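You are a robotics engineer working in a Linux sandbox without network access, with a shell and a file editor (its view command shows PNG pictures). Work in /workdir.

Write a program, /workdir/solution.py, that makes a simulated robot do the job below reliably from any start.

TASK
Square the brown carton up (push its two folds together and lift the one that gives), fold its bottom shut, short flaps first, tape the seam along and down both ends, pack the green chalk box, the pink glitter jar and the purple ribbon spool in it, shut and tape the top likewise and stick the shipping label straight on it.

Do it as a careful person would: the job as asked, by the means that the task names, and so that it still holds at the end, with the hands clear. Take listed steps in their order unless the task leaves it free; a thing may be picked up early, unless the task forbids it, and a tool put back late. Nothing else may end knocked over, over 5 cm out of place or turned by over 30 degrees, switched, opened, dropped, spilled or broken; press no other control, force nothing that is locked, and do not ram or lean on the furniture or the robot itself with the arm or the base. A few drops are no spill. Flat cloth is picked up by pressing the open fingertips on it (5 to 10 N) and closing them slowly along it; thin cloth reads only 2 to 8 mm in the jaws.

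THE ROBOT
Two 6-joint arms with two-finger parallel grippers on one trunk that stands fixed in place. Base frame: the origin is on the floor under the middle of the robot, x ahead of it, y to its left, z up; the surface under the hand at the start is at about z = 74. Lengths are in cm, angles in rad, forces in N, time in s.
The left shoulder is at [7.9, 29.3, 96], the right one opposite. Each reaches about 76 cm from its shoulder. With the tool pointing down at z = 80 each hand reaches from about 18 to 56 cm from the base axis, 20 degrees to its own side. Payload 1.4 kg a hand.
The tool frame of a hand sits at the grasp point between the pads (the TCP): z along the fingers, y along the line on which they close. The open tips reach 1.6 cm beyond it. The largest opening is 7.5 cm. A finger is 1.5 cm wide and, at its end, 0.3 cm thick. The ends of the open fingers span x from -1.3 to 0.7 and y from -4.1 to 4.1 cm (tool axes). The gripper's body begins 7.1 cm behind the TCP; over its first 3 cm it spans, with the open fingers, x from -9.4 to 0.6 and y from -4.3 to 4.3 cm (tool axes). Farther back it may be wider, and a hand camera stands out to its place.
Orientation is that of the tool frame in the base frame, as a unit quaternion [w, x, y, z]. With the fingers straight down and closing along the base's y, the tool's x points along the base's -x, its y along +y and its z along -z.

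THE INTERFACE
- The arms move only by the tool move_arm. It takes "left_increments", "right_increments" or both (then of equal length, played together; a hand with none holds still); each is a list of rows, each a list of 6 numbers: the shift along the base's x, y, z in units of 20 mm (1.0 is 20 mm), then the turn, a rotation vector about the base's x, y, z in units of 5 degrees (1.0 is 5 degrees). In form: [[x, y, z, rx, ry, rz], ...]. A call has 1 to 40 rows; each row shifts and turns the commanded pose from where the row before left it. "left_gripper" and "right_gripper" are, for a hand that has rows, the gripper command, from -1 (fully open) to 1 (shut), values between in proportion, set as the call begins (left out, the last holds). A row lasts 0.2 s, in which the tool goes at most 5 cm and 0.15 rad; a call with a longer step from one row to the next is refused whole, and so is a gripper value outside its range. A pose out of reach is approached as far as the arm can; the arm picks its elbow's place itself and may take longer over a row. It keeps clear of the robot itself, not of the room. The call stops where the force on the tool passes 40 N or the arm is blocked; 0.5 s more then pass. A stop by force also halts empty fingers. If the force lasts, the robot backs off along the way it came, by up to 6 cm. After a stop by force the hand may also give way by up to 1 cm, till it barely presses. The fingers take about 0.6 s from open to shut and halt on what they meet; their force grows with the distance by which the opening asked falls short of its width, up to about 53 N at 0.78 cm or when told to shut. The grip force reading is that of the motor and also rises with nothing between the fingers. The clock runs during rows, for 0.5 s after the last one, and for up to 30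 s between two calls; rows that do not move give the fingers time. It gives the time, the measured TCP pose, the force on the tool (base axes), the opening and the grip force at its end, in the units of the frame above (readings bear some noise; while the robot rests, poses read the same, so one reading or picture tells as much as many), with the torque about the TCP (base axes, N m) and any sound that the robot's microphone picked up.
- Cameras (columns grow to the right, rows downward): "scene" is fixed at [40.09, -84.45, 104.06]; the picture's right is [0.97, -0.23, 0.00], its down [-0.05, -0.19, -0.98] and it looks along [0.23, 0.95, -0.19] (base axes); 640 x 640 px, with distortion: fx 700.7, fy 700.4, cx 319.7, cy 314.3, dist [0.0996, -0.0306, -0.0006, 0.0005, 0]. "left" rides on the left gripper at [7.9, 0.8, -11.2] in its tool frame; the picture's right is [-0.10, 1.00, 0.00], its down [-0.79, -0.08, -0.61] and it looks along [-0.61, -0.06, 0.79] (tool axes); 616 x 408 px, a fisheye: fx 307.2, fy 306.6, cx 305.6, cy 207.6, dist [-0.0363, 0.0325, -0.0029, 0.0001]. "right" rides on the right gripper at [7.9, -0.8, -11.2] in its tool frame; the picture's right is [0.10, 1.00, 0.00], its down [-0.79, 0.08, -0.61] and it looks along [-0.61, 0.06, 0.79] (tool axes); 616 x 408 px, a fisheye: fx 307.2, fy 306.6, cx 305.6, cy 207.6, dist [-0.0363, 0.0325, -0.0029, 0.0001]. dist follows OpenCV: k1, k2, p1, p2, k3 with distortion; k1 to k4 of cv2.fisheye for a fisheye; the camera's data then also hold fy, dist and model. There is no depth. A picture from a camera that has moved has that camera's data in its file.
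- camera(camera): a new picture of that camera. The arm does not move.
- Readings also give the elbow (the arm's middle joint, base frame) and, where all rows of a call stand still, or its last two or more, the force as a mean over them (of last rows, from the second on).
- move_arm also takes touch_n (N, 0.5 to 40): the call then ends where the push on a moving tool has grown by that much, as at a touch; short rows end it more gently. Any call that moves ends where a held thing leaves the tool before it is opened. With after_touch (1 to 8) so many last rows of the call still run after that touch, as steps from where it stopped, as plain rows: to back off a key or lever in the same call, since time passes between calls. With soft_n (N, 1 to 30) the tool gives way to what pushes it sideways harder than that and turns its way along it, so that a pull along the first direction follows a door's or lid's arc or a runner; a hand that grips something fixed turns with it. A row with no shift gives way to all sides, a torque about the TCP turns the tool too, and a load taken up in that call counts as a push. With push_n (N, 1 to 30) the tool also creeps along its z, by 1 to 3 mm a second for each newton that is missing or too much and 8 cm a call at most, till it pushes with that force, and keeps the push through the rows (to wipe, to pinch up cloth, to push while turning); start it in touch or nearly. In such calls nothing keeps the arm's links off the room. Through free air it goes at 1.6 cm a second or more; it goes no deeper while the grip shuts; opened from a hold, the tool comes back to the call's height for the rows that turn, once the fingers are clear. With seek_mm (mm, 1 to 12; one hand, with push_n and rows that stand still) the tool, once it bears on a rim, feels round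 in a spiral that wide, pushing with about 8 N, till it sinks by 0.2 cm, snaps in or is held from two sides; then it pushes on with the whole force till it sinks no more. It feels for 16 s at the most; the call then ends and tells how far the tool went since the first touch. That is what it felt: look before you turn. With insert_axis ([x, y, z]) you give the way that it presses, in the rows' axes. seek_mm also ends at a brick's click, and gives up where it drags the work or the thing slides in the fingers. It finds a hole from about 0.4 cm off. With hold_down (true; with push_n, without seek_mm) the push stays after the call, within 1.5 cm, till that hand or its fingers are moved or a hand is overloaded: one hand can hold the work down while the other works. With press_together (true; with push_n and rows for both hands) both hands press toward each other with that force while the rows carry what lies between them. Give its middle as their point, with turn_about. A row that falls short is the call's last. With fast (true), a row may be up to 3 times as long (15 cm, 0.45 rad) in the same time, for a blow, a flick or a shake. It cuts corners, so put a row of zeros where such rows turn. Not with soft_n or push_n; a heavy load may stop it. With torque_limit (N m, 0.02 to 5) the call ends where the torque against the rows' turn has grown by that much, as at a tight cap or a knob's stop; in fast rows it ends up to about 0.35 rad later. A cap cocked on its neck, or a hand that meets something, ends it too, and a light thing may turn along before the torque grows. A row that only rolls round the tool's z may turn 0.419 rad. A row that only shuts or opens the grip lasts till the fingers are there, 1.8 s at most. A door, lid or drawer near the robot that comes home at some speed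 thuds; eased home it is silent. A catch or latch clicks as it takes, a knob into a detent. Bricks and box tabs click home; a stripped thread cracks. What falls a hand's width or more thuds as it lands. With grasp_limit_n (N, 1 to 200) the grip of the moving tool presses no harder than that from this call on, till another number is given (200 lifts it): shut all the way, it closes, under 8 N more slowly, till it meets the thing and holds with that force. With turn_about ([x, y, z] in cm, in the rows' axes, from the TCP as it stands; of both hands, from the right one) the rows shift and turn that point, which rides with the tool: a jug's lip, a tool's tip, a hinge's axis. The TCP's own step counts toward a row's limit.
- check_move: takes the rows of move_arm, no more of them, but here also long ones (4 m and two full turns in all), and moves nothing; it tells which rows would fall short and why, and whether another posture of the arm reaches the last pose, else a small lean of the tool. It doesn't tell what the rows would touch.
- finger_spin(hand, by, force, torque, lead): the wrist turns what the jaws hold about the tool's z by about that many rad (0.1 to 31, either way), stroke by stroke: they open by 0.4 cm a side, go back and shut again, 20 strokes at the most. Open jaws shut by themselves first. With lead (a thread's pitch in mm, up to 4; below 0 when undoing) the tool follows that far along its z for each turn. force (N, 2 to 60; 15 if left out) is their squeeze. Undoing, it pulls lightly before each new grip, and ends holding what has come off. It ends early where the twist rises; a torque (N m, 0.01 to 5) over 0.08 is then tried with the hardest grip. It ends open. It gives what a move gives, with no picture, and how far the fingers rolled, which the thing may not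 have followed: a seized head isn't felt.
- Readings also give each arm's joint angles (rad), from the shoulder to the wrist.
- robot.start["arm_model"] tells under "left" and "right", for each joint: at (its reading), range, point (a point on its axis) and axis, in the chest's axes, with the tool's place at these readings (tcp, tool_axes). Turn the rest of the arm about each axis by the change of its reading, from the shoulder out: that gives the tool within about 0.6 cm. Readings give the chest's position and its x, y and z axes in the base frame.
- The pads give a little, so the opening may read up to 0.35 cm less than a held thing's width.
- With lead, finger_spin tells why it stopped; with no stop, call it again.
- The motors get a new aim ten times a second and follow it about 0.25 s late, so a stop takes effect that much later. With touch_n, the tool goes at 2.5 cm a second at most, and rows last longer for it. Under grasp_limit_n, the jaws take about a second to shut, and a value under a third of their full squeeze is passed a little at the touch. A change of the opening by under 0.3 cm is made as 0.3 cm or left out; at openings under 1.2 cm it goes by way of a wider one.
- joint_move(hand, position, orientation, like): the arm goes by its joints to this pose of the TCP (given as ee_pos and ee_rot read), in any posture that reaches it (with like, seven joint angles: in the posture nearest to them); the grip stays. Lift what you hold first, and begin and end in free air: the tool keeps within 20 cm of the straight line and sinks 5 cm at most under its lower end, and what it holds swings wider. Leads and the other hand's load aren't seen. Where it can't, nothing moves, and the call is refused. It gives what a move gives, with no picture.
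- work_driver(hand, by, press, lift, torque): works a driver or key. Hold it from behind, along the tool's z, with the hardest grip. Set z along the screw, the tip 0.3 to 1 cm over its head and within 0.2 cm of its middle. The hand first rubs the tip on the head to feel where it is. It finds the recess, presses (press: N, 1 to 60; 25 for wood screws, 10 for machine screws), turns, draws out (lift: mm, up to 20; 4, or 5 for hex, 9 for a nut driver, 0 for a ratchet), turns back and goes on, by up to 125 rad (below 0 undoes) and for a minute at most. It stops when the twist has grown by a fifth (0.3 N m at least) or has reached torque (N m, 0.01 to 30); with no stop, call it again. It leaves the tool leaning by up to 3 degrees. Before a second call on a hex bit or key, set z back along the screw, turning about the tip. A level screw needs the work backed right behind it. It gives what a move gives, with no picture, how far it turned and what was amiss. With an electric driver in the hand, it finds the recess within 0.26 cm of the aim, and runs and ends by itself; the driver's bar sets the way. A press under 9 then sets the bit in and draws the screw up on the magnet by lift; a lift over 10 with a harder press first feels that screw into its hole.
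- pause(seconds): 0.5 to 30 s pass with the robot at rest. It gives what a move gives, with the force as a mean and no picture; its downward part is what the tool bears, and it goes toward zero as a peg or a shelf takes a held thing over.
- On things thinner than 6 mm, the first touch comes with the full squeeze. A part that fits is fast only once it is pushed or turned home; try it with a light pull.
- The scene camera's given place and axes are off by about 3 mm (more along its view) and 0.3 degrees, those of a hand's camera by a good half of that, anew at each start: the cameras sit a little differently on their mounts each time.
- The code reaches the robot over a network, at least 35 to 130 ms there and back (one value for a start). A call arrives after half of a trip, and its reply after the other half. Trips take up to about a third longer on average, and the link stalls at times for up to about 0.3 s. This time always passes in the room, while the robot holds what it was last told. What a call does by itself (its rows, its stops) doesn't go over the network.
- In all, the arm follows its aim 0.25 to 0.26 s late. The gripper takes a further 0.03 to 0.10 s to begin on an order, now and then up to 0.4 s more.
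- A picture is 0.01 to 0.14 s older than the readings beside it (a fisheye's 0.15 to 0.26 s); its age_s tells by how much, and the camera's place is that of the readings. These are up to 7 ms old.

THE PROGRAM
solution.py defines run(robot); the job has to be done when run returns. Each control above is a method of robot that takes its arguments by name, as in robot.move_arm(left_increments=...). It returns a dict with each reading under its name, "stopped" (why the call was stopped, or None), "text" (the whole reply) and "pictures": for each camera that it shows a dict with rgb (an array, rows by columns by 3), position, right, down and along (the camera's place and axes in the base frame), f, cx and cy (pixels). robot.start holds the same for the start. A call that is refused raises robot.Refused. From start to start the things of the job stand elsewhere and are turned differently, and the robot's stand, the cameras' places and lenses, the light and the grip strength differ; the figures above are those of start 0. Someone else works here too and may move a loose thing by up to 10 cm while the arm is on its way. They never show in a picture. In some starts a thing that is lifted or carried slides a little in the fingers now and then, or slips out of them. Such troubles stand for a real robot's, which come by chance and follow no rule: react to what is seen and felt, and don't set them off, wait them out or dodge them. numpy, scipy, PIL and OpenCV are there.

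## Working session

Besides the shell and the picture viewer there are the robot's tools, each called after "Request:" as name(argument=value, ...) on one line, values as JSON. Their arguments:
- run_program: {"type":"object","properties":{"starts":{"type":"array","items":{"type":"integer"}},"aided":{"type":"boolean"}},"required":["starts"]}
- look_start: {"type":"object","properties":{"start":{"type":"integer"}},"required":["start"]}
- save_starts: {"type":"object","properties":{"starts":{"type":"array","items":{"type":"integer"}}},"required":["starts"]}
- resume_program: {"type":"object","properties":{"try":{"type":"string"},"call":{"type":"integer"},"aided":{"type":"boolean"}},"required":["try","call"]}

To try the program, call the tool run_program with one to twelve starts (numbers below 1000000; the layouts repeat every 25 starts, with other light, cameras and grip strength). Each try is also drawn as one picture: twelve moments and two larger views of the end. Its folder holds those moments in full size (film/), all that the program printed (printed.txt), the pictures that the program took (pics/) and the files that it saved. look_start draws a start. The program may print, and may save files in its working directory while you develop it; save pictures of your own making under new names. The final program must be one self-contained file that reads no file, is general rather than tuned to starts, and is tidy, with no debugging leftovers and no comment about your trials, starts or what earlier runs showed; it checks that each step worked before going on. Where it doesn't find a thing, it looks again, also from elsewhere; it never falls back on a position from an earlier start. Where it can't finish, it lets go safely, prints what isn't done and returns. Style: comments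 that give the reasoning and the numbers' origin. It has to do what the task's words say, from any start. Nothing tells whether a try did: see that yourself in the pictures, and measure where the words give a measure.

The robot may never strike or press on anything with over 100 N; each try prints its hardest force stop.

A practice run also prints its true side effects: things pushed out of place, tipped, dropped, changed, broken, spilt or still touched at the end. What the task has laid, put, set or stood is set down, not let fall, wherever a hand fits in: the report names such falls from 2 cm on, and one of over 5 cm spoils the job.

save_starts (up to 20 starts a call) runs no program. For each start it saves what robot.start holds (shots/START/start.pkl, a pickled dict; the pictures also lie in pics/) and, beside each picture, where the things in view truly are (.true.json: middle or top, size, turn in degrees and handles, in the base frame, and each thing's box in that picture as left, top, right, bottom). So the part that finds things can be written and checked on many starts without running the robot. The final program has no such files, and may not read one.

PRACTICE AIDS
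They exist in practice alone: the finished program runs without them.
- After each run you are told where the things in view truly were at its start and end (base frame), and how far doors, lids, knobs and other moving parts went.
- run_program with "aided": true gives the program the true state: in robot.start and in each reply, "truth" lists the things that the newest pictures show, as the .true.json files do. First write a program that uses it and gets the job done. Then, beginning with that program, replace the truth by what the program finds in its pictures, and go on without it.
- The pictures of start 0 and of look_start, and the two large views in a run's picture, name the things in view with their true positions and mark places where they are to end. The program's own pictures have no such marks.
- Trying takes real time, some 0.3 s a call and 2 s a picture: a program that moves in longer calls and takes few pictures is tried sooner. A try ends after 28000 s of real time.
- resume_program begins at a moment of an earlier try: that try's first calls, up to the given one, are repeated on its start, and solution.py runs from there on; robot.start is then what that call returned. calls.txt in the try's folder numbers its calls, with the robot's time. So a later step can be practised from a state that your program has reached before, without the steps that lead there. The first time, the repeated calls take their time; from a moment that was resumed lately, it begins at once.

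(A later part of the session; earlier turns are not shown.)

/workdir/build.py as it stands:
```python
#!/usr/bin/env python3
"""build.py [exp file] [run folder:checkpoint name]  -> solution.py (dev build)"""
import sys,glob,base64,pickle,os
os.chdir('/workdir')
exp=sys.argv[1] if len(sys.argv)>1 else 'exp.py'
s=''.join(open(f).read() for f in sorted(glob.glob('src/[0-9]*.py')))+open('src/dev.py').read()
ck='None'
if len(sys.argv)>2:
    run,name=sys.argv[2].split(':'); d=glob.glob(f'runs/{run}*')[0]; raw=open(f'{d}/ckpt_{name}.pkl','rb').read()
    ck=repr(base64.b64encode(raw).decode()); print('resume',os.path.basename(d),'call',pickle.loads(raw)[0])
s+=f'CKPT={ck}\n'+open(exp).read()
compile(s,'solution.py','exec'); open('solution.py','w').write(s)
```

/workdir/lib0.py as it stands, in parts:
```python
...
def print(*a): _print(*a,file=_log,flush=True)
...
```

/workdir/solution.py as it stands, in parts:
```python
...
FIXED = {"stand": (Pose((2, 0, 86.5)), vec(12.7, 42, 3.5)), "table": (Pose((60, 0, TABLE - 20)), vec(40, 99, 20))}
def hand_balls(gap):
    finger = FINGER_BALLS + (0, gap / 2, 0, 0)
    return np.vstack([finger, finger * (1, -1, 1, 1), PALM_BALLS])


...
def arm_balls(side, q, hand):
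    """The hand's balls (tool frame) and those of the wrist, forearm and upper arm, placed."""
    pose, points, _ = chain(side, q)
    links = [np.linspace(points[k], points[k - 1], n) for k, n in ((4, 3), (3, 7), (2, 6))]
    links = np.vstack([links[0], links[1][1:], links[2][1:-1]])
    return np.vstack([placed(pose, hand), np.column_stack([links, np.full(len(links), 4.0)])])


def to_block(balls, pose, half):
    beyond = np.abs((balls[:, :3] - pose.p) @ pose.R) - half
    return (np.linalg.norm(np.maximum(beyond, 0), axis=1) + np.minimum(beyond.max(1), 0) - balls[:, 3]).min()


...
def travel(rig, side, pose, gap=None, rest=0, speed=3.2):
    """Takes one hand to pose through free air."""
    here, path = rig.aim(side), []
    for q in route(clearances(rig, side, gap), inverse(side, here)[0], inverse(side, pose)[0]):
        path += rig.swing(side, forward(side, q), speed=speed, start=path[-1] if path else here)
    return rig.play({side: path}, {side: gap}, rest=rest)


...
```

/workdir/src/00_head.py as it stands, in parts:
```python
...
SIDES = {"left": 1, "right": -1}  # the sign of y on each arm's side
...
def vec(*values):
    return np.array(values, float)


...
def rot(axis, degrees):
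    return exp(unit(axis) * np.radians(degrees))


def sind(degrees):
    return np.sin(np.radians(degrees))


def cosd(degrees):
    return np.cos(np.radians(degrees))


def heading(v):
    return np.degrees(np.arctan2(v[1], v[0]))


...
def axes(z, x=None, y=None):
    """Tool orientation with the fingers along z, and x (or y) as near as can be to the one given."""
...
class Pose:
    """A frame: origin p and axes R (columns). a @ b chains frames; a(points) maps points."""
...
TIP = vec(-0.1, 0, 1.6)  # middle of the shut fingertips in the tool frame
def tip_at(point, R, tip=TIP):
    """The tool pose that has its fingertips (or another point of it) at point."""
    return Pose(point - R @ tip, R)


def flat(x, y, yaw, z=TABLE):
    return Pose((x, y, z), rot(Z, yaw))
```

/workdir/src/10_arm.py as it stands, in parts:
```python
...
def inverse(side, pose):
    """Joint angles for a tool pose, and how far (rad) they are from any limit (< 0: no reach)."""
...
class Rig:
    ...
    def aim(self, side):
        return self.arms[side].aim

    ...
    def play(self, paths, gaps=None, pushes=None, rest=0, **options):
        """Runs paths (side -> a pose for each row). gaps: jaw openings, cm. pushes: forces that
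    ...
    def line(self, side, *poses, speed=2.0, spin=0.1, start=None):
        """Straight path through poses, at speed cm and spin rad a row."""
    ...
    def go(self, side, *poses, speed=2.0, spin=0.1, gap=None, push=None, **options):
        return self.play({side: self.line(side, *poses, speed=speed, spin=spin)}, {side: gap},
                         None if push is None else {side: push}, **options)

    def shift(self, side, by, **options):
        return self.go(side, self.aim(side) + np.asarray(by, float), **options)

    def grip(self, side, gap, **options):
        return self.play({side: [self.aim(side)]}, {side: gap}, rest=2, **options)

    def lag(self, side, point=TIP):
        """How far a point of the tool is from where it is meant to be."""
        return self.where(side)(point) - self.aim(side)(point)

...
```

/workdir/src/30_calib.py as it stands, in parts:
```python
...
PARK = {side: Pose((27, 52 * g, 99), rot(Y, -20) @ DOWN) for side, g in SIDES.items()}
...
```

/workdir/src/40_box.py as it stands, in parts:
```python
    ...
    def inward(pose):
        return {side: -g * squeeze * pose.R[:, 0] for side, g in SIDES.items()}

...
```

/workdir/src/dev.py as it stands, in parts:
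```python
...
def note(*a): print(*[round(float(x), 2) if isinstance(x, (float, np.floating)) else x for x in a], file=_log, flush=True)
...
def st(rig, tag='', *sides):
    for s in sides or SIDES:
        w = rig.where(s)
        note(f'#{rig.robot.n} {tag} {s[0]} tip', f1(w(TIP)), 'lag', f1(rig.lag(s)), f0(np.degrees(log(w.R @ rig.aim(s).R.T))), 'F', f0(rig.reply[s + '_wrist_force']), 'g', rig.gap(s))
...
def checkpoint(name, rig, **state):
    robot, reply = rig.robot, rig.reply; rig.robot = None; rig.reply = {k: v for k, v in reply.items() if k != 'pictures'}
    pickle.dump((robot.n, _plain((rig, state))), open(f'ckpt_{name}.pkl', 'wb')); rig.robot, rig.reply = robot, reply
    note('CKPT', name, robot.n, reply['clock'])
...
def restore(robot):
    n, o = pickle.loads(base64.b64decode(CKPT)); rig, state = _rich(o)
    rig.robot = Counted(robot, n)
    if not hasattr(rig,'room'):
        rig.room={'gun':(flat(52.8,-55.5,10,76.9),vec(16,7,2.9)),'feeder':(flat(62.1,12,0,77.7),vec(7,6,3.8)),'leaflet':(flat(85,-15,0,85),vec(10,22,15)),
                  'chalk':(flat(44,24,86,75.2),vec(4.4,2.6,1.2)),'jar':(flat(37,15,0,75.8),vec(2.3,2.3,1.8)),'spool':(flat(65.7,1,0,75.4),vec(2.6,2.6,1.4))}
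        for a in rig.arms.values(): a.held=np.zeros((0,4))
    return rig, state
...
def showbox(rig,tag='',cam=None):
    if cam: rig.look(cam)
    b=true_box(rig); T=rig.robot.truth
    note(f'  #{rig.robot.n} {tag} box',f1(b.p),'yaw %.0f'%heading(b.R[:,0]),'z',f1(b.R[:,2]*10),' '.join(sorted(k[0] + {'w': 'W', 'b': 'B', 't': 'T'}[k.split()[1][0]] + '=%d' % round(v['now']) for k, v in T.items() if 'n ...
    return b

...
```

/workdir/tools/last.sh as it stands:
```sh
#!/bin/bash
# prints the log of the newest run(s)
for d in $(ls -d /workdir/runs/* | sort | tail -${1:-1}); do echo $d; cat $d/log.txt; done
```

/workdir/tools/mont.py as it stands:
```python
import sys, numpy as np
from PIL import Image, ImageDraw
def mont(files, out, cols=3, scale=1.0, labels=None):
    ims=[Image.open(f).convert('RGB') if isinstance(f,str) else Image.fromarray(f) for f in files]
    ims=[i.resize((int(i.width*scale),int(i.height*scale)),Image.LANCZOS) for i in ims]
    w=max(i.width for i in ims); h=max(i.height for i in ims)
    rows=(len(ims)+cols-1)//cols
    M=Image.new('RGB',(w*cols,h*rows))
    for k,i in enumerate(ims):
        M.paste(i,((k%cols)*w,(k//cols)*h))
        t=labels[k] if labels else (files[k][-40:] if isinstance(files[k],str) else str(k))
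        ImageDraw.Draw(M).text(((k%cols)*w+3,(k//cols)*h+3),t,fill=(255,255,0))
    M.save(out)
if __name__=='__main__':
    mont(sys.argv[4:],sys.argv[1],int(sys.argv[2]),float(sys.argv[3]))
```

```bash
cd /workdir && tools/last.sh
```

```text
/workdir/runs/042_start8
  #94 stood box 46.3 -12.5 86.1 yaw 130 z 0.0 -0.0 -10.0 bB=-5 bT=-1 fB=1 lB=0 lT=6 rB=0 rT=0 rW=82
#97 at l tip 39.7 -4.1 95.6 lag 0.1 0.5 -0.6 (0 0 2) F (-2 2 1) g 2.96
#97 at r tip 52.0 -19.0 96.1 lag 0.1 0.0 -0.3 (0 0 0) F (6 1 1) g 3.54
  #97  box 46.2 -12.4 86.1 yaw 130 z -0.0 0.0 -10.0 bB=-5 fB=1 fT=2 lB=0 lT=6 rB=0 rT=0 rW=82
  #98  box 46.0 -12.3 86.1 yaw 131 z -0.0 0.0 -10.0 bB=-5 fB=1 fT=1 lB=9 lT=6 rB=9 rT=0 rW=83
#99 25 l tip 41.0 -5.9 95.2 lag -0.1 0.4 -0.5 (0 0 1) F (-7 6 0) g 2.96
#99 25 r tip 51.2 -17.9 95.9 lag 0.7 -0.7 -0.0 (-1 -1 0) F (7 -3 3) g 3.58
  #99  box 46.2 -12.6 86.1 yaw 132 z -0.0 0.0 -10.0 bB=-5 fB=1 fT=1 lB=23 lT=6 rB=14 rT=0 rW=86
#100 45 l tip 41.9 -7.0 94.4 lag -0.2 0.5 -0.4 (1 0 1) F (-7 8 1) g 2.96
#100 45 r tip 50.6 -17.1 95.5 lag 1.2 -1.0 0.6 (-2 -3 -1) F (7 -2 6) g 3.58
  #100  box 46.2 -12.6 86.1 yaw 132 z -0.0 0.0 -10.0 bB=-5 fB=0 fT=1 lB=45 lT=6 rB=25 rT=0 rW=86
#101 70 l tip 42.7 -8.0 92.9 lag -0.2 0.5 0.0 (1 0 1) F (-6 6 4) g 2.96
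#101 70 r tip 49.2 -15.4 93.5 lag 0.7 -0.4 0.6 (-1 -2 0) F (7 1 6) g 3.54
  #101  box 46.3 -12.6 86.1 yaw 132 z -0.0 0.0 -10.0 bB=-5 fB=-2 fT=1 lB=71 lT=6 rB=62 rT=0 rW=87
#102 105 l tip 43.4 -8.7 89.5 lag 0.2 0.1 -0.1 (0 -1 1) F (0 0 4) g 2.96
#102 105 r tip 48.9 -15.2 89.9 lag 0.5 -0.4 0.2 (-1 -1 0) F (-1 0 4) g 3.54
  #102  box 46.4 -12.7 86.1 yaw 132 z -0.0 0.0 -10.0 bB=-5 fB=-2 fT=1 lB=114 lT=6 rB=106 rT=0 rW=87
#103 148 l tip 42.2 -7.2 86.8 lag 0.5 -0.2 0.4 (-1 -2 1) F (0 0 3) g 2.96
#103 148 r tip 50.4 -16.9 86.7 lag 0.6 -0.4 0.3 (-1 -1 0) F (-8 2 1) g 3.5
  #103  box 46.4 -12.7 86.1 yaw 132 z -0.0 -0.0 -10.0 bB=-5 fB=-2 fT=0 lB=152 lT=6 rB=155 rT=0 rW=87
  #106  box 46.3 -12.7 86.1 yaw 132 z -0.0 -0.0 -10.0 bB=-5 fB=-2 fT=0 lB=89 lT=6 rB=91 rT=0 rW=88
  #107 short box 46.3 -12.7 86.1 yaw 132 z -0.0 -0.0 -10.0 bB=-5 fB=-2 fT=0 lB=89 lT=6 rB=91 rT=0 rW=88
CKPT short 107 190.0
#110 at l tip 53.5 -7.9 96.1 lag 0.8 0.9 -0.5 (0 -1 2) F (4 0 0) g 0.0
#110 at r tip 40.9 -17.7 96.3 lag -0.0 -0.0 -0.3 (0 1 0) F (-3 -1 -1) g 0.0
  #110  box 46.3 -12.8 86.1 yaw 132 z 0.0 0.0 -10.0 bB=-3 bT=0 fB=1 fT=1 lB=89 rB=91 rT=0 rW=87
  #111  box 46.2 -12.8 86.1 yaw 131 z -0.0 0.0 -10.0 bB=15 bT=0 fB=13 fT=1 lB=89 lT=6 rB=91 rW=87
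#112 35 l tip 51.8 -9.0 96.2 lag 2.1 1.0 0.5 (0 -5 4) F (10 0 4) g 0.0
#112 35 r tip 42.9 -16.2 95.1 lag -0.8 -0.1 -0.6 (-1 2 0) F (-6 -5 3) g 0.0
  #112  box 46.2 -12.7 86.1 yaw 132 z 0.0 0.0 -10.0 bB=18 bT=0 fB=32 fT=1 lB=89 rB=91 rT=0 rW=88
#113 65 l tip 50.5 -7.8 95.2 lag 3.8 1.7 1.5 (0 -8 6) F (11 1 5) g 0.0
#113 65 r tip 44.2 -15.4 93.1 lag -1.9 0.5 -0.5 (1 5 0) F (-11 1 6) g 0.0
  #113  box 45.5 -12.5 86.1 yaw 133 z -0.0 -0.0 -10.0 bB=19 bT=-1 fB=74 fT=3 lB=89 rB=91 rT=0 rW=93
#114 95 l tip 50.2 -8.0 94.8 lag 4.2 1.6 3.9 (-2 -8 8) F (2 5 16) g 0.0
#114 95 r tip 47.6 -15.5 92.2 lag 0.9 0.2 1.2 (1 -3 0) F (1 0 10) g 0.0
  #114  box 45.3 -12.7 86.1 yaw 134 z -0.0 -0.0 -10.0 bB=20 bT=-1 fB=90 fT=3 lB=90 rB=91 rT=0 rW=92
  #117  box 42.9 -13.8 86.1 yaw 134 z 0.0 0.0 -10.0 bB=7 bT=-1 fB=52 fT=1 lB=89 rB=91 rT=0 rW=87
  #118 long box 42.9 -13.8 86.1 yaw 134 z 0.0 0.0 -10.0 bB=7 bT=-1 fB=52 fT=1 lB=89 rB=91 rT=0 rW=87
CKPT long 118 210.5
```

```bash
cd /workdir
cat > src/50_flaps.py <<'EOF'


# ---------------------------------------------------------------- flaps
# The lid frame has its origin in the middle of the upper rim, level with the long flaps'
# creases; x runs along the seam toward the left arm, y toward the robot.

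NO_PUSH = np.zeros(3)


def aslant(bearing, lean):
    """Tool axes with the fingers down, the hand leaning by lean degrees toward bearing, and the
    fingers' straight edge below."""
    out = rot(Z, bearing) @ X
    return axes(-out * sind(lean) - Z * cosd(lean), x=out)


def fold_pair(rig, lid, inward, tools, stages, force, gaps):
    """Both hands fold two facing flaps at once, so that their pushes on the light carton cancel.
    tools(side, angle): the point of the crease to work over, the tool's axes and its point that
    touches. stages: the left and right flap's angle after each call."""
    def point(side, angle):
        along, normal = inward[side] * sind(angle) + Z * cosd(angle), inward[side] * cosd(angle) - Z * sind(angle)
        crease, R, tip = tools(side, angle)
        return lid @ tip_at(crease + 5.4 * along - 0.2 * normal, R, tip), lid.R @ normal

    start = {side: point(side, 0)[0] for side in SIDES}
    away = {side: -lid.R @ inward[side] * 1.2 for side in SIDES}
    for side in SIDES:
        travel(rig, side, start[side] + (away[side] + 4 * Z), gap=gaps[side])
    rig.play({side: rig.line(side, start[side] + away[side], start[side], speed=0.8) for side in SIDES}); st(rig,'at'); showbox(rig)
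    now, forces = dict.fromkeys(SIDES, 0), dict.fromkeys(SIDES, force)
    for stage in stages:
        goal = dict(zip(SIDES, stage))
        for _ in range(3):
            rows = max(3, int(max(goal[side] - now[side] for side in SIDES) / 5))
            rig.play({side: [point(side, a)[0] for a in np.linspace(now[side], goal[side], rows + 1)[1:]] for side in SIDES},
                     pushes={side: forces[side] * point(side, goal[side])[1] for side in SIDES}); st(rig,str(stage)); showbox(rig)
            now, behind = goal, {side: -rig.lag(side) @ point(side, goal[side])[1] for side in SIDES}
            for side in SIDES:
                forces[side] = np.clip(forces[side] + np.clip(1.2 * behind[side], -1.5, 2), 1, 10)
            note('    behind',behind,forces)
            if max(behind.values()) < 1.2:
                break
    return point


def fold_short(rig, lid):
    def tools(side, angle):
        crease = vec(10.17 * SIDES[side], 0, -0.4)
        if side == "left":
            return crease, aslant(0, np.interp(angle, (0, 45, 105, 150), (85, 50, 45, 25))), TIP
        return crease, aslant(95, np.interp(angle, (0, 90, 150), (25, 25, 22))), vec(0.2, -1.75, 1.6)

    point = fold_pair(rig, lid, {side: -g * X for side, g in SIDES.items()}, tools,
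                      [(a, a) for a in (9, 25, 45, 70, 105, 150)], 3.0, {"left": 3.0, "right": 3.5})
    rig.robot.pause(seconds=6)
    rig.play({side: [point(side, a)[0] for a in np.linspace(142, 85, 8)] for side in SIDES}, pushes=dict.fromkeys(SIDES, NO_PUSH))
    rig.play({side: rig.line(side, rig.aim(side) + (-5 * rig.aim(side).R[:, 2] + 3 * Z)) for side in SIDES}); showbox(rig)


def fold_long(rig, lid):
    def tools(side, angle):
        if side == "left":
            return vec(np.interp(angle, (35, 90), (1.5, 4)), -7.15, 0), aslant(0, 40), vec(0.2, -1.75, 1.6)
        return vec(np.interp(angle, (35, 90), (-0.5, -2.5)), 7.15, 0), aslant(120, 55), TIP

    fold_pair(rig, lid, {side: g * Y for side, g in SIDES.items()}, tools,
              ((9, 9), (22, 22), (35, 40), (40, 65), (45, 92), (68, 92), (92, 92)), 4.5, {"left": 3.5, "right": 0})
    rig.play({"left": [rig.aim("left")] * 3, "right": [rig.aim("right")] * 3}, pushes={"left": -12 * Z, "right": NO_PUSH})
    rig.shift("right", -6 * rig.aim("right").R[:, 2] + 3 * Z); st(rig,'held'); showbox(rig)
EOF
python3 - <<'EOF'
exec(open('/workdir/tools/dev.py').read())
print(aslant(0,40), aslant(95,25))
EOF
cat > exp.py <<'EOF'
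def experiment(robot):
    rig,S=restore(robot)
    b=showbox(rig,'short','scene')
    fold_long(rig,flat(*b.p[:2],heading(b.R[:,0]),91.2))
    b=showbox(rig,'long','scene')
    checkpoint('long',rig)
EOF
./build.py exp.py 042:short
```

```text
[[ 0.77  0.   -0.64]
 [ 0.   -1.   -0.  ]
 [-0.64  0.   -0.77]] [[-0.08  1.    0.04]
 [ 0.9   0.09 -0.42]
 [-0.42 -0.   -0.91]]
resume 042_start8 call 107
```

```bash
cd /workdir && sed -i 's/aslant(0, 40), vec(0.2, -1.75, 1.6)/aslant(0, 40), vec(0.2, 1.75, 1.6)/' src/50_flaps.py && ./build.py exp.py 042:short
```

```text
resume 042_start8 call 107
```

Request:
resume_program(try="042_start8", call=107, aided=true)

```text
start 8: the program ran to its end; ended at 212 s after 14 calls; force stops 0; side effects: prize carton back bottom is still touched; picture: runs/043_start8/film.png
truly, at the start (base frame, cm): brown carton middle [47.0, -15.0, 74.2], turned -90.0 degrees; green chalk box middle [43.2, 24.5, 75.2], turned 86.0 degrees; brown carton inside top [42.5, -15.0, 81.3], turned -90.0 degrees; pink glitter jar middle [36.2, 15.4, 75.8], turned -156.0 degrees; purple ribbon spool middle [64.9, 1.5, 75.4], turned -24.0 degrees; shipping label middle [58.8, 12.5, 81.5], turned -90.0 degrees; brown carton left bottom flap middle [38.8, -12.0, 74.8], turned to 0.0 degrees (shut 90.0, open 0.0); brown carton front bottom flap middle [38.4, -15.0, 74.2], turned to 0.0 degrees (shut 90.0, open 0.0); brown carton left wall middle [47.0, -12.0, 74.8], turned to 2.0 degrees (shut 90.0, open 0.0); brown carton back bottom flap middle [38.4, -29.0, 75.1], turned to 0.0 degrees (shut 90.0, open 0.0); brown carton back wall middle [47.0, -29.0, 75.1], turned to 178.0 degrees (shut 90.0, open 0.0); brown carton left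 top flap middle [55.2, -12.0, 74.8], turned to 0.0 degrees (shut 90.0, open 0.0); label feeder middle [62.1, 12.5, 77.7], turned -90.0 degrees; brown carton front top flap middle [55.6, -15.0, 74.2], turned to 0.0 degrees (shut 90.0, open 0.0); brown carton back top flap middle [55.6, -29.0, 75.1], turned to 0.0 degrees (shut 90.0, open 0.0)
truly, at the end (base frame, cm): brown carton middle [43.8, -16.3, 86.1], turned -21.0 degrees; green chalk box middle [43.2, 24.5, 75.2], turned 86.0 degrees; brown carton inside top [46.3, -9.6, 90.6], turned -21.0 degrees; purple ribbon spool middle [64.9, 1.5, 75.4], turned -24.0 degrees; shipping label middle [58.8, 12.5, 81.5], turned -90.0 degrees; brown carton left bottom flap middle [40.4, -7.6, 90.8], turned to 90.1 degrees (shut 90.0, open 0.0); brown carton back bottom flap middle [48.2, -6.5, 91.2], turned to 90.4 degrees (shut 90.0, open 0.0); brown carton front bottom flap middle [43.8, -16.3, 94.8], turned to 1.4 degrees (shut 90.0, open 0.0); brown carton left wall middle [37.1, -6.1, 86.1], turned to 87.2 degrees (shut 90.0, open 0.0); brown carton right bottom flap middle [52.9, -11.9, 90.8], turned to 90.9 degrees (shut 90.0, open 0.0); brown carton back wall middle [49.5, -3.1, 86.1], turned to 92.8 degrees (shut 90.0, open 0.0); brown carton right wall middle [56.2, -13.3, 86.1], turned to 87.2 degrees (shut 90.0, open 0.0); brown carton front top flap middle [43.8, -16.4, 77.5], turned to -0.7 degrees (shut 90.0, open 0.0); brown carton back top flap middle [49.4, -3.2, 77.5], turned to 0.7 degrees (shut 90.0, open 0.0); brown carton right top flap middle [56.2, -13.3, 77.9], turned to -0.0 degrees (shut 90.0, open 0.0); label feeder middle [62.1, 12.5, 77.7], turned -90.0 degrees
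truly, parts that move: brown carton left bottom flap turns from 90 (shut) to 0 (open) degrees: 0 at the start, 0 to 151.8 on the way, 90.1 at the end; brown carton front bottom flap turns from 90 (shut) to 0 (open) degrees: 0 at the start, -1.9 to 14.3 on the way, 1.4 at the end; brown carton left wall turns from 90 (shut) to 0 (open) degrees: 2 at the start, 2 to 87.6 on the way, 87.2 at the end; brown carton back bottom flap turns from 90 (shut) to 0 (open) degrees: 0 at the start, -5.2 to 90.4 on the way, 90.4 at the end; brown carton back wall turns from 90 (shut) to 0 (open) degrees: 178 at the start, 92.4 to 178 on the way, 92.8 at the end; brown carton left top flap turns from 90 (shut) to 0 (open) degrees: 0 at the start, 0 to 6.4 on the way, 6.4 at the end; brown carton front top flap turns from 90 (shut) to 0 (open) degrees: 0 at the start, -2.9 to 1.8 on the way, -0.7 at the end; brown carton back top flap turns from 90 (shut) to 0 (open) degrees: 0 at the start, -1.1 to 2.9 on the way, 0.7 at the end
```

```bash
cd /workdir && tools/last.sh | sed 's/np.float64//g'
```

```text
/workdir/runs/043_start8
  #108 short box 46.4 -12.7 86.1 yaw 132 z 0.0 0.0 -10.0 bB=-5 bT=0 fB=-2 fT=0 lB=89 rB=91 rT=0 rW=88
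#111 at l tip 50.0 -7.2 96.1 lag 0.3 0.8 -0.7 (1 -1 2) F (2 -1 0) g 3.47
#111 at r tip 41.1 -18.0 96.2 lag -0.1 -0.1 -0.4 (0 1 0) F (-4 1 -1) g 0.0
  #111  box 46.2 -13.0 86.1 yaw 133 z 0.0 0.0 -10.0 bB=-4 bT=0 fB=2 fT=0 lB=89 rB=91 rT=0 rW=87
#112 (9, 9) l tip 48.9 -7.9 96.2 lag -0.2 0.6 -0.6 (1 0 1) F (-2 8 -3) g 3.5
#112 (9, 9) r tip 42.3 -17.5 96.5 lag 0.4 -0.1 -0.1 (0 -1 0) F (-7 -3 -1) g 0.0
  #112  box 46.8 -13.1 86.1 yaw 140 z 0.0 0.0 -10.0 bB=12 bT=0 fB=11 fT=0 lB=89 rB=91 rT=0 rW=87
    behind {'left': (0.18901566142726314), 'right': (-0.2297526048033492)} {'left': (4.726818793712716), 'right': (4.224296874235981)}
#113 (22, 22) l tip 48.7 -8.0 96.2 lag 0.5 1.4 -0.3 (2 -1 2) F (7 2 3) g 3.52
#113 (22, 22) r tip 42.7 -17.4 95.5 lag -0.0 -0.8 -0.8 (-1 1 -1) F (-4 -6 1) g 0.0
  #113  box 47.0 -13.0 86.1 yaw 141 z 0.0 0.0 -10.0 bB=15 bT=1 fB=14 fT=0 lB=89 rB=91 rT=0 rW=87
    behind {'left': (1.1008593029756493), 'right': (0.24072950074027574)} {'left': (6.0478499572834945), 'right': (4.513172275124312)}
#114 (35, 40) l tip 48.1 -8.3 95.6 lag 0.7 1.7 -0.3 (3 -2 3) F (9 3 4) g 3.54
#114 (35, 40) r tip 43.1 -17.3 93.5 lag -0.9 -1.6 -1.9 (-4 4 -2) F (-8 -6 1) g 0.0
  #114  box 47.6 -12.2 86.1 yaw 145 z 0.0 0.0 -10.0 bB=35 bT=2 fB=10 fT=0 lB=89 rB=91 rT=0 rW=87
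    behind {'left': (1.1938610485039316), 'right': (0.08861389944447672)} {'left': (7.480483215488213), 'right': (4.619508954457684)}
#115 (40, 65) l tip 46.5 -8.4 94.4 lag -0.4 1.7 -1.3 (4 0 2) F (6 3 5) g 3.52
#115 (40, 65) r tip 44.5 -17.5 91.1 lag -1.2 -2.1 -2.6 (-5 6 -3) F (-6 -6 2) g 0.0
  #115  box 47.4 -11.0 86.1 yaw 155 z 0.0 0.0 -10.0 bB=59 bT=1 fB=1 fT=0 lB=89 rB=91 rT=0 rW=87
    behind {'left': (-0.15784098572007868), 'right': (-1.3575443364302653)} {'left': (7.291074032624119), 'right': (3.119508954457684)}
#116 (45, 92) l tip 46.1 -8.6 93.4 lag -0.4 1.7 -1.9 (4 1 2) F (7 0 6) g 3.51
#116 (45, 92) r tip 46.1 -17.4 91.0 lag -0.6 -1.7 -0.2 (-2 3 -2) F (-4 -6 8) g 0.0
  #116  box 47.5 -10.5 86.1 yaw 156 z 0.0 0.0 -10.0 bB=73 bT=3 fB=1 fT=-2 lB=89 rB=91 rT=0 rW=87
    behind {'left': (-0.7928904900207341), 'right': (-0.26103367737315514)} {'left': (6.339605444599238), 'right': (2.806268541609898)}
#117 (68, 92) l tip 44.8 -9.3 92.1 lag -0.0 1.0 -1.5 (3 0 1) F (6 -2 4) g 3.48
#117 (68, 92) r tip 46.2 -17.1 91.0 lag -0.5 -1.4 -0.2 (-1 2 -2) F (-4 -4 6) g 0.0
  #117  box 47.4 -10.1 86.1 yaw 158 z 0.0 0.0 -10.0 bB=90 bT=3 fB=1 fT=-3 lB=90 rB=91 rT=0 rW=87
    behind {'left': (-1.1639493532043268), 'right': (-0.26665988687737313)} {'left': (4.942866220754046), 'right': (2.48627667735705)}
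#118 (92, 92) l tip 44.8 -9.3 91.9 lag 1.0 0.6 0.5 (0 -3 2) F (3 -1 6) g 3.47
#118 (92, 92) r tip 46.4 -17.0 91.0 lag -0.3 -1.3 -0.2 (-1 2 -2) F (-5 -3 6) g 0.0
  #118  box 47.5 -9.9 86.1 yaw 158 z 0.0 0.0 -10.0 bB=90 bT=3 fB=1 fT=-3 lB=90 rB=91 rT=0 rW=87
    behind {'left': (0.4703525170980566), 'right': (-0.27499190309332194)} {'left': (5.507289241271714), 'right': (2.156286393645064)}
#120 held l tip 44.9 -9.4 92.3 lag 1.0 0.4 0.9 (0 -4 2) F (0 1 15) g 3.47
#120 held r tip 45.3 -20.3 97.5 lag 0.0 0.0 -0.1 (0 0 1) F (0 2 -3) g 0.0
  #120  box 47.5 -10.1 86.1 yaw 158 z 0.0 0.0 -10.0 bB=90 bT=1 fB=1 fT=-1 lB=90 rB=91 rT=0 rW=87
  #121 long box 47.5 -10.1 86.1 yaw 158 z 0.0 0.0 -10.0 bB=90 bT=1 fB=1 fT=-1 lB=90 rB=91 rT=0 rW=87
CKPT long 121 212.1
```

```bash
cd /workdir
python3 - <<'EOF'
s=open('/workdir/src/50_flaps.py').read()
s=s[:s.index('def fold_long')]+'''def crease_long(rig, lid, g):
    """Pinches a long flap (g = 1: the near one) by its corner and rolls it in. A pinch turns it
    by torque alone, where a push from the side would slide the light carton away."""
    def at(angle, back=0.0):
        along = -g * Y * sind(angle) + Z * cosd(angle)
        z = -X * cosd(30) - along * sind(30)
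        return lid @ Pose(vec(7.8, 7.15 * g, 0) + 5.9 * along - back * z, axes(z, x=along))

    travel(rig, "left", at(0, 6), gap=5.0)
    rig.go("left", at(0), speed=1.0); st(rig,'in','left'); showbox(rig)
    rig.grip("left", 0); st(rig,'shut','left'); showbox(rig)
    rig.play({"left": [at(0)] * 2}, pushes={"left": -5 * Z})
    rig.play({"left": [at(a) for a in np.linspace(0, 40, 11)]}); st(rig,'40','left'); showbox(rig)
    rig.play({"left": [at(a) for a in np.linspace(44, 80, 10)]}, rest=12); st(rig,'80','left'); showbox(rig)
    rig.play({"left": [at(a) for a in np.linspace(75, 48, 7)]}, pushes={"left": NO_PUSH})
    rig.grip("left", 3.0); showbox(rig)
    rig.go("left", at(48, 6), speed=1.2); showbox(rig)


def hold_shut(rig, lid, x=4.0):
    """Presses both creased long flaps down with the left hand's fingers, one on each."""
    def at(z):
        return lid @ tip_at(vec(x, 0, z), aslant(0, 40), vec(0.5, 0, 1.6))

    travel(rig, "left", at(8), gap=7.5)
    rig.go("left", at(3.5), speed=0.7); st(rig,'on','left'); showbox(rig)
    rig.go("left", at(2), speed=0.4, gap=5.5, push=-4 * Z); st(rig,'half','left'); showbox(rig)
    rig.go("left", at(0.2), speed=0.4, gap=4.5, push=-12 * Z); st(rig,'down','left'); showbox(rig)
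'''
open('/workdir/src/50_flaps.py','w').write(s)
exec(open('/workdir/tools/dev.py').read())
for zz in (91.2,84.4):
  lid=flat(46.4,-12.7,132,zz)
  for g in (1,-1):
    def at(angle, back=0.0):
        along = -g * Y * sind(angle) + Z * cosd(angle)
        z = -X * cosd(30) - along * sind(30)
        return lid @ Pose(vec(7.8, 7.15 * g, 0) + 5.9 * along - back * z, axes(z, x=along))
    for a,b in ((0,6),(0,0),(40,0),(80,0),(48,6)):
        q,m=inverse('left',at(a,b)); B=arm_balls('left',q,hand_balls(3)); print(zz,g,a,b,round(m,2),q,[round(to_block(B[:-4],*k),1) for k in FIXED.values()])
EOF
cat > exp.py <<'EOF'
def experiment(robot):
    rig,S=restore(robot)
    b=showbox(rig,'short','scene')
    travel(rig,'right',PARK['right'])
    for g in (-1,1):
        crease_long(rig,flat(*b.p[:2],heading(b.R[:,0]),91.2),g)
        b=showbox(rig,'long','scene')
    hold_shut(rig,flat(*b.p[:2],heading(b.R[:,0]),91.2))
    b=showbox(rig,'held','scene')
    checkpoint('long',rig)
EOF
./build.py exp.py 042:short
```

```text
91.2 1 0 6 -0.99 [ 1.03  0.01  2.39 -0.3   1.74 -3.04] [np.float64(9.2), np.float64(20.6)]
91.2 1 0 0 -1.0 [ 1.    0.27  2.23 -0.4   1.71 -3.06] [np.float64(10.9), np.float64(17.6)]
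91.2 1 40 0 -0.47 [ 0.81  0.34  2.31 -0.66  1.22 -2.53] [np.float64(12.0), np.float64(15.4)]
91.2 1 80 0 0.22 [ 0.71  0.64  2.35 -1.31  0.93 -1.79] [np.float64(8.7), np.float64(12.9)]
91.2 1 48 6 -0.38 [ 0.69  0.16  2.51 -0.7   1.06 -2.44] [np.float64(11.7), np.float64(17.0)]
91.2 -1 0 6 -0.94 [ 0.55  0.04  2.36 -0.28  1.32  3.  ] [np.float64(17.9), np.float64(20.6)]
91.2 -1 0 0 -0.96 [ 0.59  0.29  2.21 -0.39  1.36  3.02] [np.float64(17.8), np.float64(17.6)]
91.2 -1 40 0 -0.43 [ 0.78  0.34  2.31 -0.67  1.85  2.49] [np.float64(12.3), np.float64(15.4)]
91.2 -1 80 0 0.21 [ 0.89  0.64  2.37 -1.33  2.13  1.78] [np.float64(5.2), np.float64(12.9)]
91.2 -1 48 6 -0.34 [ 0.88  0.15  2.53 -0.73  1.99  2.39] [np.float64(9.8), np.float64(17.0)]
84.4 1 0 6 -0.99 [ 1.03  0.23  2.5  -0.63  1.74 -3.04] [np.float64(6.2), np.float64(13.8)]
84.4 1 0 0 -1.0 [ 1.    0.48  2.3  -0.68  1.71 -3.06] [np.float64(6.7), np.float64(10.8)]
84.4 1 40 0 -0.47 [ 0.81  0.58  2.34 -0.93  1.22 -2.53] [np.float64(7.7), np.float64(8.6)]
84.4 1 80 0 0.0 [ 0.71  0.93  2.29 -1.53  0.93 -1.79] [np.float64(7.6), np.float64(6.1)]
84.4 1 48 6 -0.38 [ 0.69  0.45  2.56 -1.05  1.06 -2.44] [np.float64(6.7), np.float64(10.2)]
84.4 -1 0 6 -0.94 [ 0.55  0.25  2.47 -0.61  1.32  3.  ] [np.float64(12.6), np.float64(13.8)]
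84.4 -1 0 0 -0.96 [ 0.59  0.5   2.27 -0.66  1.36  3.02] [np.float64(13.6), np.float64(10.8)]
84.4 -1 40 0 -0.43 [ 0.78  0.59  2.34 -0.95  1.85  2.49] [np.float64(8.1), np.float64(8.6)]
84.4 -1 80 0 -0.01 [ 0.89  0.93  2.3  -1.55  2.13  1.78] [np.float64(4.1), np.float64(6.1)]
84.4 -1 48 6 -0.34 [ 0.88  0.45  2.57 -1.08  1.99  2.39] [np.float64(4.2), np.float64(10.2)]
resume 042_start8 call 107
```

```bash
cd /workdir && python3 - <<'EOF'
s=open('/workdir/src/50_flaps.py').read()
s=s.replace("vec(7.8, 7.15 * g, 0) + 5.9 * along - back * z, axes(z, x=along))","vec(7.6, 7.15 * g, 0) + 5.7 * along - back * z, axes(z, x=-along))")
open('/workdir/src/50_flaps.py','w').write(s)
exec(open('/workdir/tools/dev.py').read())
for zz in (91.2,84.4):
  lid=flat(46.4,-12.7,132,zz)
  for g in (1,-1):
    def at(angle, back=0.0):
        along = -g * Y * sind(angle) + Z * cosd(angle)
        z = -X * cosd(30) - along * sind(30)
        return lid @ Pose(vec(7.6, 7.15 * g, 0) + 5.7 * along - back * z, axes(z, x=-along))
    for a,b in ((0,6),(0,0),(40,0),(75,0),(48,6)):
        q,m=inverse('left',at(a,b)); B=arm_balls('left',q,hand_balls(3)); print(zz,g,a,b,round(m,2),q,np.array([to_block(B[:-4],*k) for k in FIXED.values()]))
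EOF
./build.py exp.py 042:short
```

```text
91.2 1 0 6 1.04 [1.   0.06 2.02 0.03 1.72 0.08] [ 9.54 22.47]
91.2 1 0 0 1.17 [ 0.98  0.28  1.88 -0.06  1.7   0.07] [10.57 19.47]
91.2 1 40 0 1.06 [ 0.69  0.35  2.   -0.33  1.11  0.56] [12.09 18.47]
91.2 1 75 0 0.57 [ 0.55  0.65  2.08 -0.97  0.78  1.21] [12.57 15.11]
91.2 1 48 6 0.87 [ 0.56  0.2   2.18 -0.38  0.93  0.64] [11.32 20.06]
91.2 -1 0 6 1.06 [ 0.59  0.08  1.99  0.04  1.36 -0.13] [18.32 22.47]
91.2 -1 0 0 1.2 [ 0.62  0.3   1.85 -0.05  1.38 -0.11] [20.62 19.47]
91.2 -1 40 0 1.04 [ 0.91  0.34  2.02 -0.35  1.96 -0.6 ] [17.03 18.47]
91.2 -1 75 0 0.54 [ 1.06  0.63  2.11 -1.    2.29 -1.23] [ 6.23 15.11]
91.2 -1 48 6 0.83 [ 1.04  0.18  2.22 -0.42  2.14 -0.68] [13.5  20.06]
84.4 1 0 6 0.86 [ 1.    0.16  2.19 -0.26  1.72  0.08] [ 6.02 15.67]
84.4 1 0 0 1.04 [ 0.98  0.4   2.02 -0.32  1.7   0.07] [ 9.32 12.67]
84.4 1 40 0 0.95 [ 0.69  0.51  2.09 -0.58  1.11  0.56] [11.36 11.67]
84.4 1 75 0 0.37 [ 0.55  0.87  2.05 -1.17  0.78  1.21] [12.38  8.31]
84.4 1 48 6 0.77 [ 0.56  0.38  2.28 -0.67  0.93  0.64] [ 9.86 13.26]
84.4 -1 0 6 0.89 [ 0.59  0.18  2.17 -0.24  1.36 -0.13] [16.55 15.67]
84.4 -1 0 0 1.06 [ 0.62  0.42  1.99 -0.3   1.38 -0.11] [19.95 12.67]
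84.4 -1 40 0 0.93 [ 0.91  0.5   2.11 -0.61  1.96 -0.6 ] [11.73 11.67]
84.4 -1 75 0 0.33 [ 1.06  0.86  2.09 -1.21  2.29 -1.23] [3.38 8.31]
84.4 -1 48 6 0.74 [ 1.04  0.37  2.32 -0.71  2.14 -0.68] [ 8.08 13.26]
resume 042_start8 call 107
```

Request:
resume_program(try="042_start8", call=107, aided=true)

```text
start 8: the program ran to its end; ended at 228 s after 18 calls; force stops 0; side effects: prize carton front bottom is still touched; picture: runs/044_start8/film.png
truly, at the start (base frame, cm): brown carton middle [47.0, -15.0, 74.2], turned -90.0 degrees; green chalk box middle [43.2, 24.5, 75.2], turned 86.0 degrees; brown carton inside top [42.5, -15.0, 81.3], turned -90.0 degrees; pink glitter jar middle [36.2, 15.4, 75.8], turned -156.0 degrees; purple ribbon spool middle [64.9, 1.5, 75.4], turned -24.0 degrees; shipping label middle [58.8, 12.5, 81.5], turned -90.0 degrees; brown carton left bottom flap middle [38.8, -12.0, 74.8], turned to 0.0 degrees (shut 90.0, open 0.0); brown carton front bottom flap middle [38.4, -15.0, 74.2], turned to 0.0 degrees (shut 90.0, open 0.0); brown carton left wall middle [47.0, -12.0, 74.8], turned to 2.0 degrees (shut 90.0, open 0.0); brown carton back bottom flap middle [38.4, -29.0, 75.1], turned to 0.0 degrees (shut 90.0, open 0.0); brown carton back wall middle [47.0, -29.0, 75.1], turned to 178.0 degrees (shut 90.0, open 0.0); brown carton left top flap middle [55.2, -12.0, 74.8], turned to 0.0 degrees (shut 90.0, open 0.0); label feeder middle [62.1, 12.5, 77.7], turned -90.0 degrees; brown carton front top flap middle [55.6, -15.0, 74.2], turned to 0.0 degrees (shut 90.0, open 0.0); brown carton back top flap middle [55.6, -29.0, 75.1], turned to 0.0 degrees (shut 90.0, open 0.0)
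truly, at the end (base frame, cm): brown carton middle [43.5, -20.3, 94.2], turned -29.0 degrees; green chalk box middle [43.2, 24.5, 75.2], turned 86.0 degrees; brown carton inside top [47.8, -13.8, 90.8], turned -29.0 degrees; pink glitter jar middle [36.2, 15.4, 75.8], turned -156.0 degrees; purple ribbon spool middle [64.9, 1.5, 75.4], turned -24.0 degrees; shipping label middle [58.8, 12.5, 81.5], turned -90.0 degrees; brown carton left bottom flap middle [42.2, -10.5, 89.8], turned to 88.5 degrees (shut 90.0, open 0.0); brown carton front bottom flap middle [46.6, -13.2, 97.7], turned to 22.3 degrees (shut 90.0, open 0.0); brown carton left wall middle [37.7, -12.4, 86.5], turned to 89.3 degrees (shut 90.0, open 0.0); brown carton back bottom flap middle [51.3, -8.6, 88.5], turned to 28.8 degrees (shut 90.0, open 0.0); brown carton right bottom flap middle [53.6, -16.8, 92.2], turned to 90.3 degrees (shut 90.0, open 0.0); brown carton back wall middle [49.5, -14.3, 82.6], turned to 90.7 degrees (shut 90.0, open 0.0); brown carton left top flap middle [35.6, -19.0, 82.0], turned to 6.3 degrees (shut 90.0, open 0.0); brown carton front top flap middle [40.9, -26.9, 89.3], turned to 0.4 degrees (shut 90.0, open 0.0); brown carton right wall middle [55.3, -22.1, 90.3], turned to 89.3 degrees (shut 90.0, open 0.0); brown carton back top flap middle [46.8, -21.0, 77.8], turned to 1.3 degrees (shut 90.0, open 0.0)
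truly, parts that move: brown carton left bottom flap turns from 90 (shut) to 0 (open) degrees: 0 at the start, 0 to 89.1 on the way, 88.5 at the end; brown carton front bottom flap turns from 90 (shut) to 0 (open) degrees: 0 at the start, -1.9 to 39 on the way, 22.3 at the end; brown carton left wall turns from 90 (shut) to 0 (open) degrees: 2 at the start, 2 to 92.6 on the way, 89.3 at the end; brown carton back bottom flap turns from 90 (shut) to 0 (open) degrees: 0 at the start, -5.2 to 54 on the way, 28.8 at the end; brown carton back wall turns from 90 (shut) to 0 (open) degrees: 178 at the start, 87.4 to 178 on the way, 90.7 at the end; brown carton left top flap turns from 90 (shut) to 0 (open) degrees: 0 at the start, 0 to 6.4 on the way, 6.3 at the end; brown carton front top flap turns from 90 (shut) to 0 (open) degrees: 0 at the start, 0 to 1.8 on the way, 0.4 at the end; brown carton back top flap turns from 90 (shut) to 0 (open) degrees: 0 at the start, 0 to 1.5 on the way, 1.3 at the end
```

```bash
cd /workdir && tools/last.sh | sed 's/np.float64//g'
```

```text
/workdir/runs/044_start8
  #108 short box 46.3 -12.7 86.1 yaw 132 z -0.0 -0.0 -10.0 bB=-5 fB=-2 fT=0 lB=89 lT=6 rB=91 rT=0 rW=88
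#111 in l tip 47.2 -2.9 95.6 lag -0.2 0.4 -0.6 (0 0 1) F (-3 3 -1) g 4.97
  #111  box 46.3 -12.7 86.1 yaw 132 z -0.0 0.0 -10.0 bB=-5 bT=0 fB=-2 fT=0 lB=89 lT=6 rB=91 rW=88
#112 shut l tip 47.5 -3.1 95.9 lag 0.0 0.2 -0.3 (0 0 1) F (-3 2 0) g 0.26
  #112  box 46.1 -13.0 86.2 yaw 133 z -0.0 0.0 -10.0 bB=0 bT=0 fB=-1 fT=0 lB=89 lT=6 rB=91 rW=87
#114 40 l tip 45.1 -5.2 95.5 lag -0.0 0.2 0.5 (-1 -2 1) F (0 0 9) g 0.26
  #114  box 46.0 -12.9 86.2 yaw 134 z 0.0 -0.1 -10.0 bB=40 bT=0 fB=-1 fT=1 lB=89 lT=6 rB=91 rW=88
#115 80 l tip 42.9 -8.7 96.9 lag -1.0 -2.1 4.8 (-16 -6 -4) F (-4 2 14) g 0.26
  #115  box 47.1 -15.7 89.9 yaw 130 z 3.9 0.1 -9.2 bB=54 bT=0 fB=-2 fT=2 lB=89 lT=6 rB=91 rW=87
  #117  box 46.6 -13.7 86.1 yaw 140 z 0.0 0.0 -10.0 bB=30 bT=0 fB=-1 fT=2 lB=89 lT=6 rB=90 rW=91
  #118  box 45.6 -12.9 86.1 yaw 145 z -0.0 0.0 -10.0 bB=29 bT=0 fB=-1 fT=1 lB=89 lT=6 rB=90 rW=91
  #119 long box 45.6 -12.9 86.1 yaw 145 z -0.0 0.0 -10.0 bB=29 bT=0 fB=-1 fT=1 lB=89 lT=6 rB=90 rW=91
#121 in l tip 36.2 -14.7 95.6 lag -0.2 0.5 -0.6 (0 0 1) F (-3 4 0) g 4.97
  #121  box 45.6 -12.9 86.1 yaw 145 z -0.0 0.0 -10.0 bB=29 bT=0 fB=-1 fT=1 lB=89 lT=6 rB=90 rW=91
#122 shut l tip 36.3 -14.8 95.7 lag -0.1 0.4 -0.5 (0 0 1) F (-2 2 0) g 0.26
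  #122  box 45.4 -13.0 86.1 yaw 146 z -0.0 -0.0 -10.0 bB=29 bT=0 fB=0 fT=1 lB=89 lT=6 rB=90 rW=89
#124 40 l tip 38.2 -12.5 94.7 lag -0.1 0.1 -0.3 (1 -1 1) F (0 -2 6) g 0.26
  #124  box 45.6 -12.8 86.1 yaw 146 z -0.0 0.0 -10.0 bB=29 bT=2 fB=39 fT=0 lB=89 lT=6 rB=90 rW=90
  STOP 125 stopped in row 22 (left hand): the arm was blocked; the commanded pose is now the measured one
TROUBLE stopped in row 22 (left hand): the arm was blocked; the commanded pose is now the measured one
```

```bash
cd /workdir && python3 - <<'EOF'
s=open('/workdir/src/50_flaps.py').read()
s=s.replace('''        z = -X * cosd(30) - along * sind(30)
        return lid @ Pose(vec(7.6, 7.15 * g, 0) + 5.7 * along - back * z, axes(z, x=-along))''','''        return lid @ Pose(vec(8.5 + back, 7.15 * g, 0) + 6.0 * along, axes(-X, x=-along))''')
s=s.replace("np.linspace(44, 80, 10)","np.linspace(44, 78, 10)").replace("at(0, 6), gap=5.0","at(0, 5), gap=5.0").replace("at(48, 6)","at(48, 5)")
open('/workdir/src/50_flaps.py','w').write(s)
exec(open('/workdir/tools/dev.py').read())
for zz in (91.2,84.4):
  lid=flat(46.4,-12.7,132,zz)
  for g in (1,-1):
    def at(angle, back=0.0):
        along = -g * Y * sind(angle) + Z * cosd(angle)
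        return lid @ Pose(vec(8.5 + back, 7.15 * g, 0) + 6.0 * along, axes(-X, x=-along))
    for a,b in ((0,5),(0,0),(40,0),(78,0),(48,5)):
        q,m=inverse('left',at(a,b)); B=arm_balls('left',q,hand_balls(0.3)); 
        opp=[(lid@Pose((0,-7.15*g,0),rot(X,-g*t))@Pose((0,0,3.5)),vec(9.66,.18,3.5)) for t in (0,45)]
        print(zz,g,a,b,round(m,2),q,np.array([to_block(B[:-4],*k) for k in list(FIXED.values())+opp+[(lid+-5.3*Z,vec(10.35,7.3,5.2))]]))
EOF
./build.py exp.py 042:short
```

```text
91.2 1 0 5 0.36 [ 1.03  0.19  2.56 -1.18  1.77  0.  ] [ 7.19 12.5  13.38  8.93  5.75]
91.2 1 0 0 0.42 [ 1.01  0.33  2.36 -1.12  1.74  0.  ] [ 8.88 12.5  10.94  7.2   5.31]
91.2 1 40 0 0.31 [ 0.81  0.41  2.4  -1.23  1.54  0.7 ] [ 9.15 13.13  5.24  2.24  3.27]
91.2 1 78 0 0.07 [ 0.71  0.65  2.39 -1.46  1.44  1.36] [ 7.98 13.88  3.33  1.28 -0.51]
91.2 1 48 5 0.17 [ 0.77  0.33  2.61 -1.37  1.5   0.84] [ 5.7  13.39  8.17  4.37  3.81]
91.2 -1 0 5 0.36 [ 0.55  0.21  2.53 -1.17  1.28  0.  ] [11.67 12.5  13.38  8.93  5.75]
91.2 -1 0 0 0.43 [ 0.59  0.35  2.33 -1.11  1.32  0.  ] [14.21 12.5  10.94  7.2   5.31]
91.2 -1 40 0 0.31 [ 0.78  0.41  2.39 -1.23  1.51 -0.7 ] [ 9.55 13.13  5.24  2.24  3.27]
91.2 -1 78 0 0.07 [ 0.88  0.64  2.4  -1.47  1.62 -1.36] [ 4.63 13.88  3.33  1.28 -0.51]
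91.2 -1 48 5 0.16 [ 0.81  0.33  2.61 -1.37  1.54 -0.84] [ 6.12 13.39  8.17  4.37  3.81]
84.4 1 0 5 0.0 [ 1.03  0.51  2.59 -1.53  1.77  0.  ] [ 1.39  5.7  13.38  8.93  5.75]
84.4 1 0 0 0.13 [ 1.01  0.59  2.38 -1.4   1.74  0.  ] [ 3.38  5.7  10.94  7.2   5.31]
84.4 1 40 0 0.03 [ 0.81  0.69  2.39 -1.51  1.54  0.7 ] [5.72 6.33 5.24 2.24 3.27]
84.4 1 78 0 -0.15 [ 0.71  0.94  2.31 -1.68  1.44  1.36] [ 7.11  7.08  3.33  1.28 -0.51]
84.4 1 48 5 -0.17 [ 0.77  0.68  2.59 -1.71  1.5   0.84] [2.78 6.59 8.17 4.37 3.81]
84.4 -1 0 5 0.02 [ 0.55  0.52  2.56 -1.51  1.28  0.  ] [ 7.57  5.7  13.38  8.93  5.75]
84.4 -1 0 0 0.15 [ 0.59  0.6   2.36 -1.39  1.32  0.  ] [10.84  5.7  10.94  7.2   5.31]
84.4 -1 40 0 0.03 [ 0.78  0.69  2.39 -1.51  1.51 -0.7 ] [6.25 6.33 5.24 2.24 3.27]
84.4 -1 78 0 -0.16 [ 0.88  0.94  2.33 -1.69  1.62 -1.36] [ 3.67  7.08  3.33  1.28 -0.51]
84.4 -1 48 5 -0.17 [ 0.81  0.68  2.6  -1.71  1.54 -0.84] [2.14 6.59 8.17 4.37 3.81]
resume 042_start8 call 107
```

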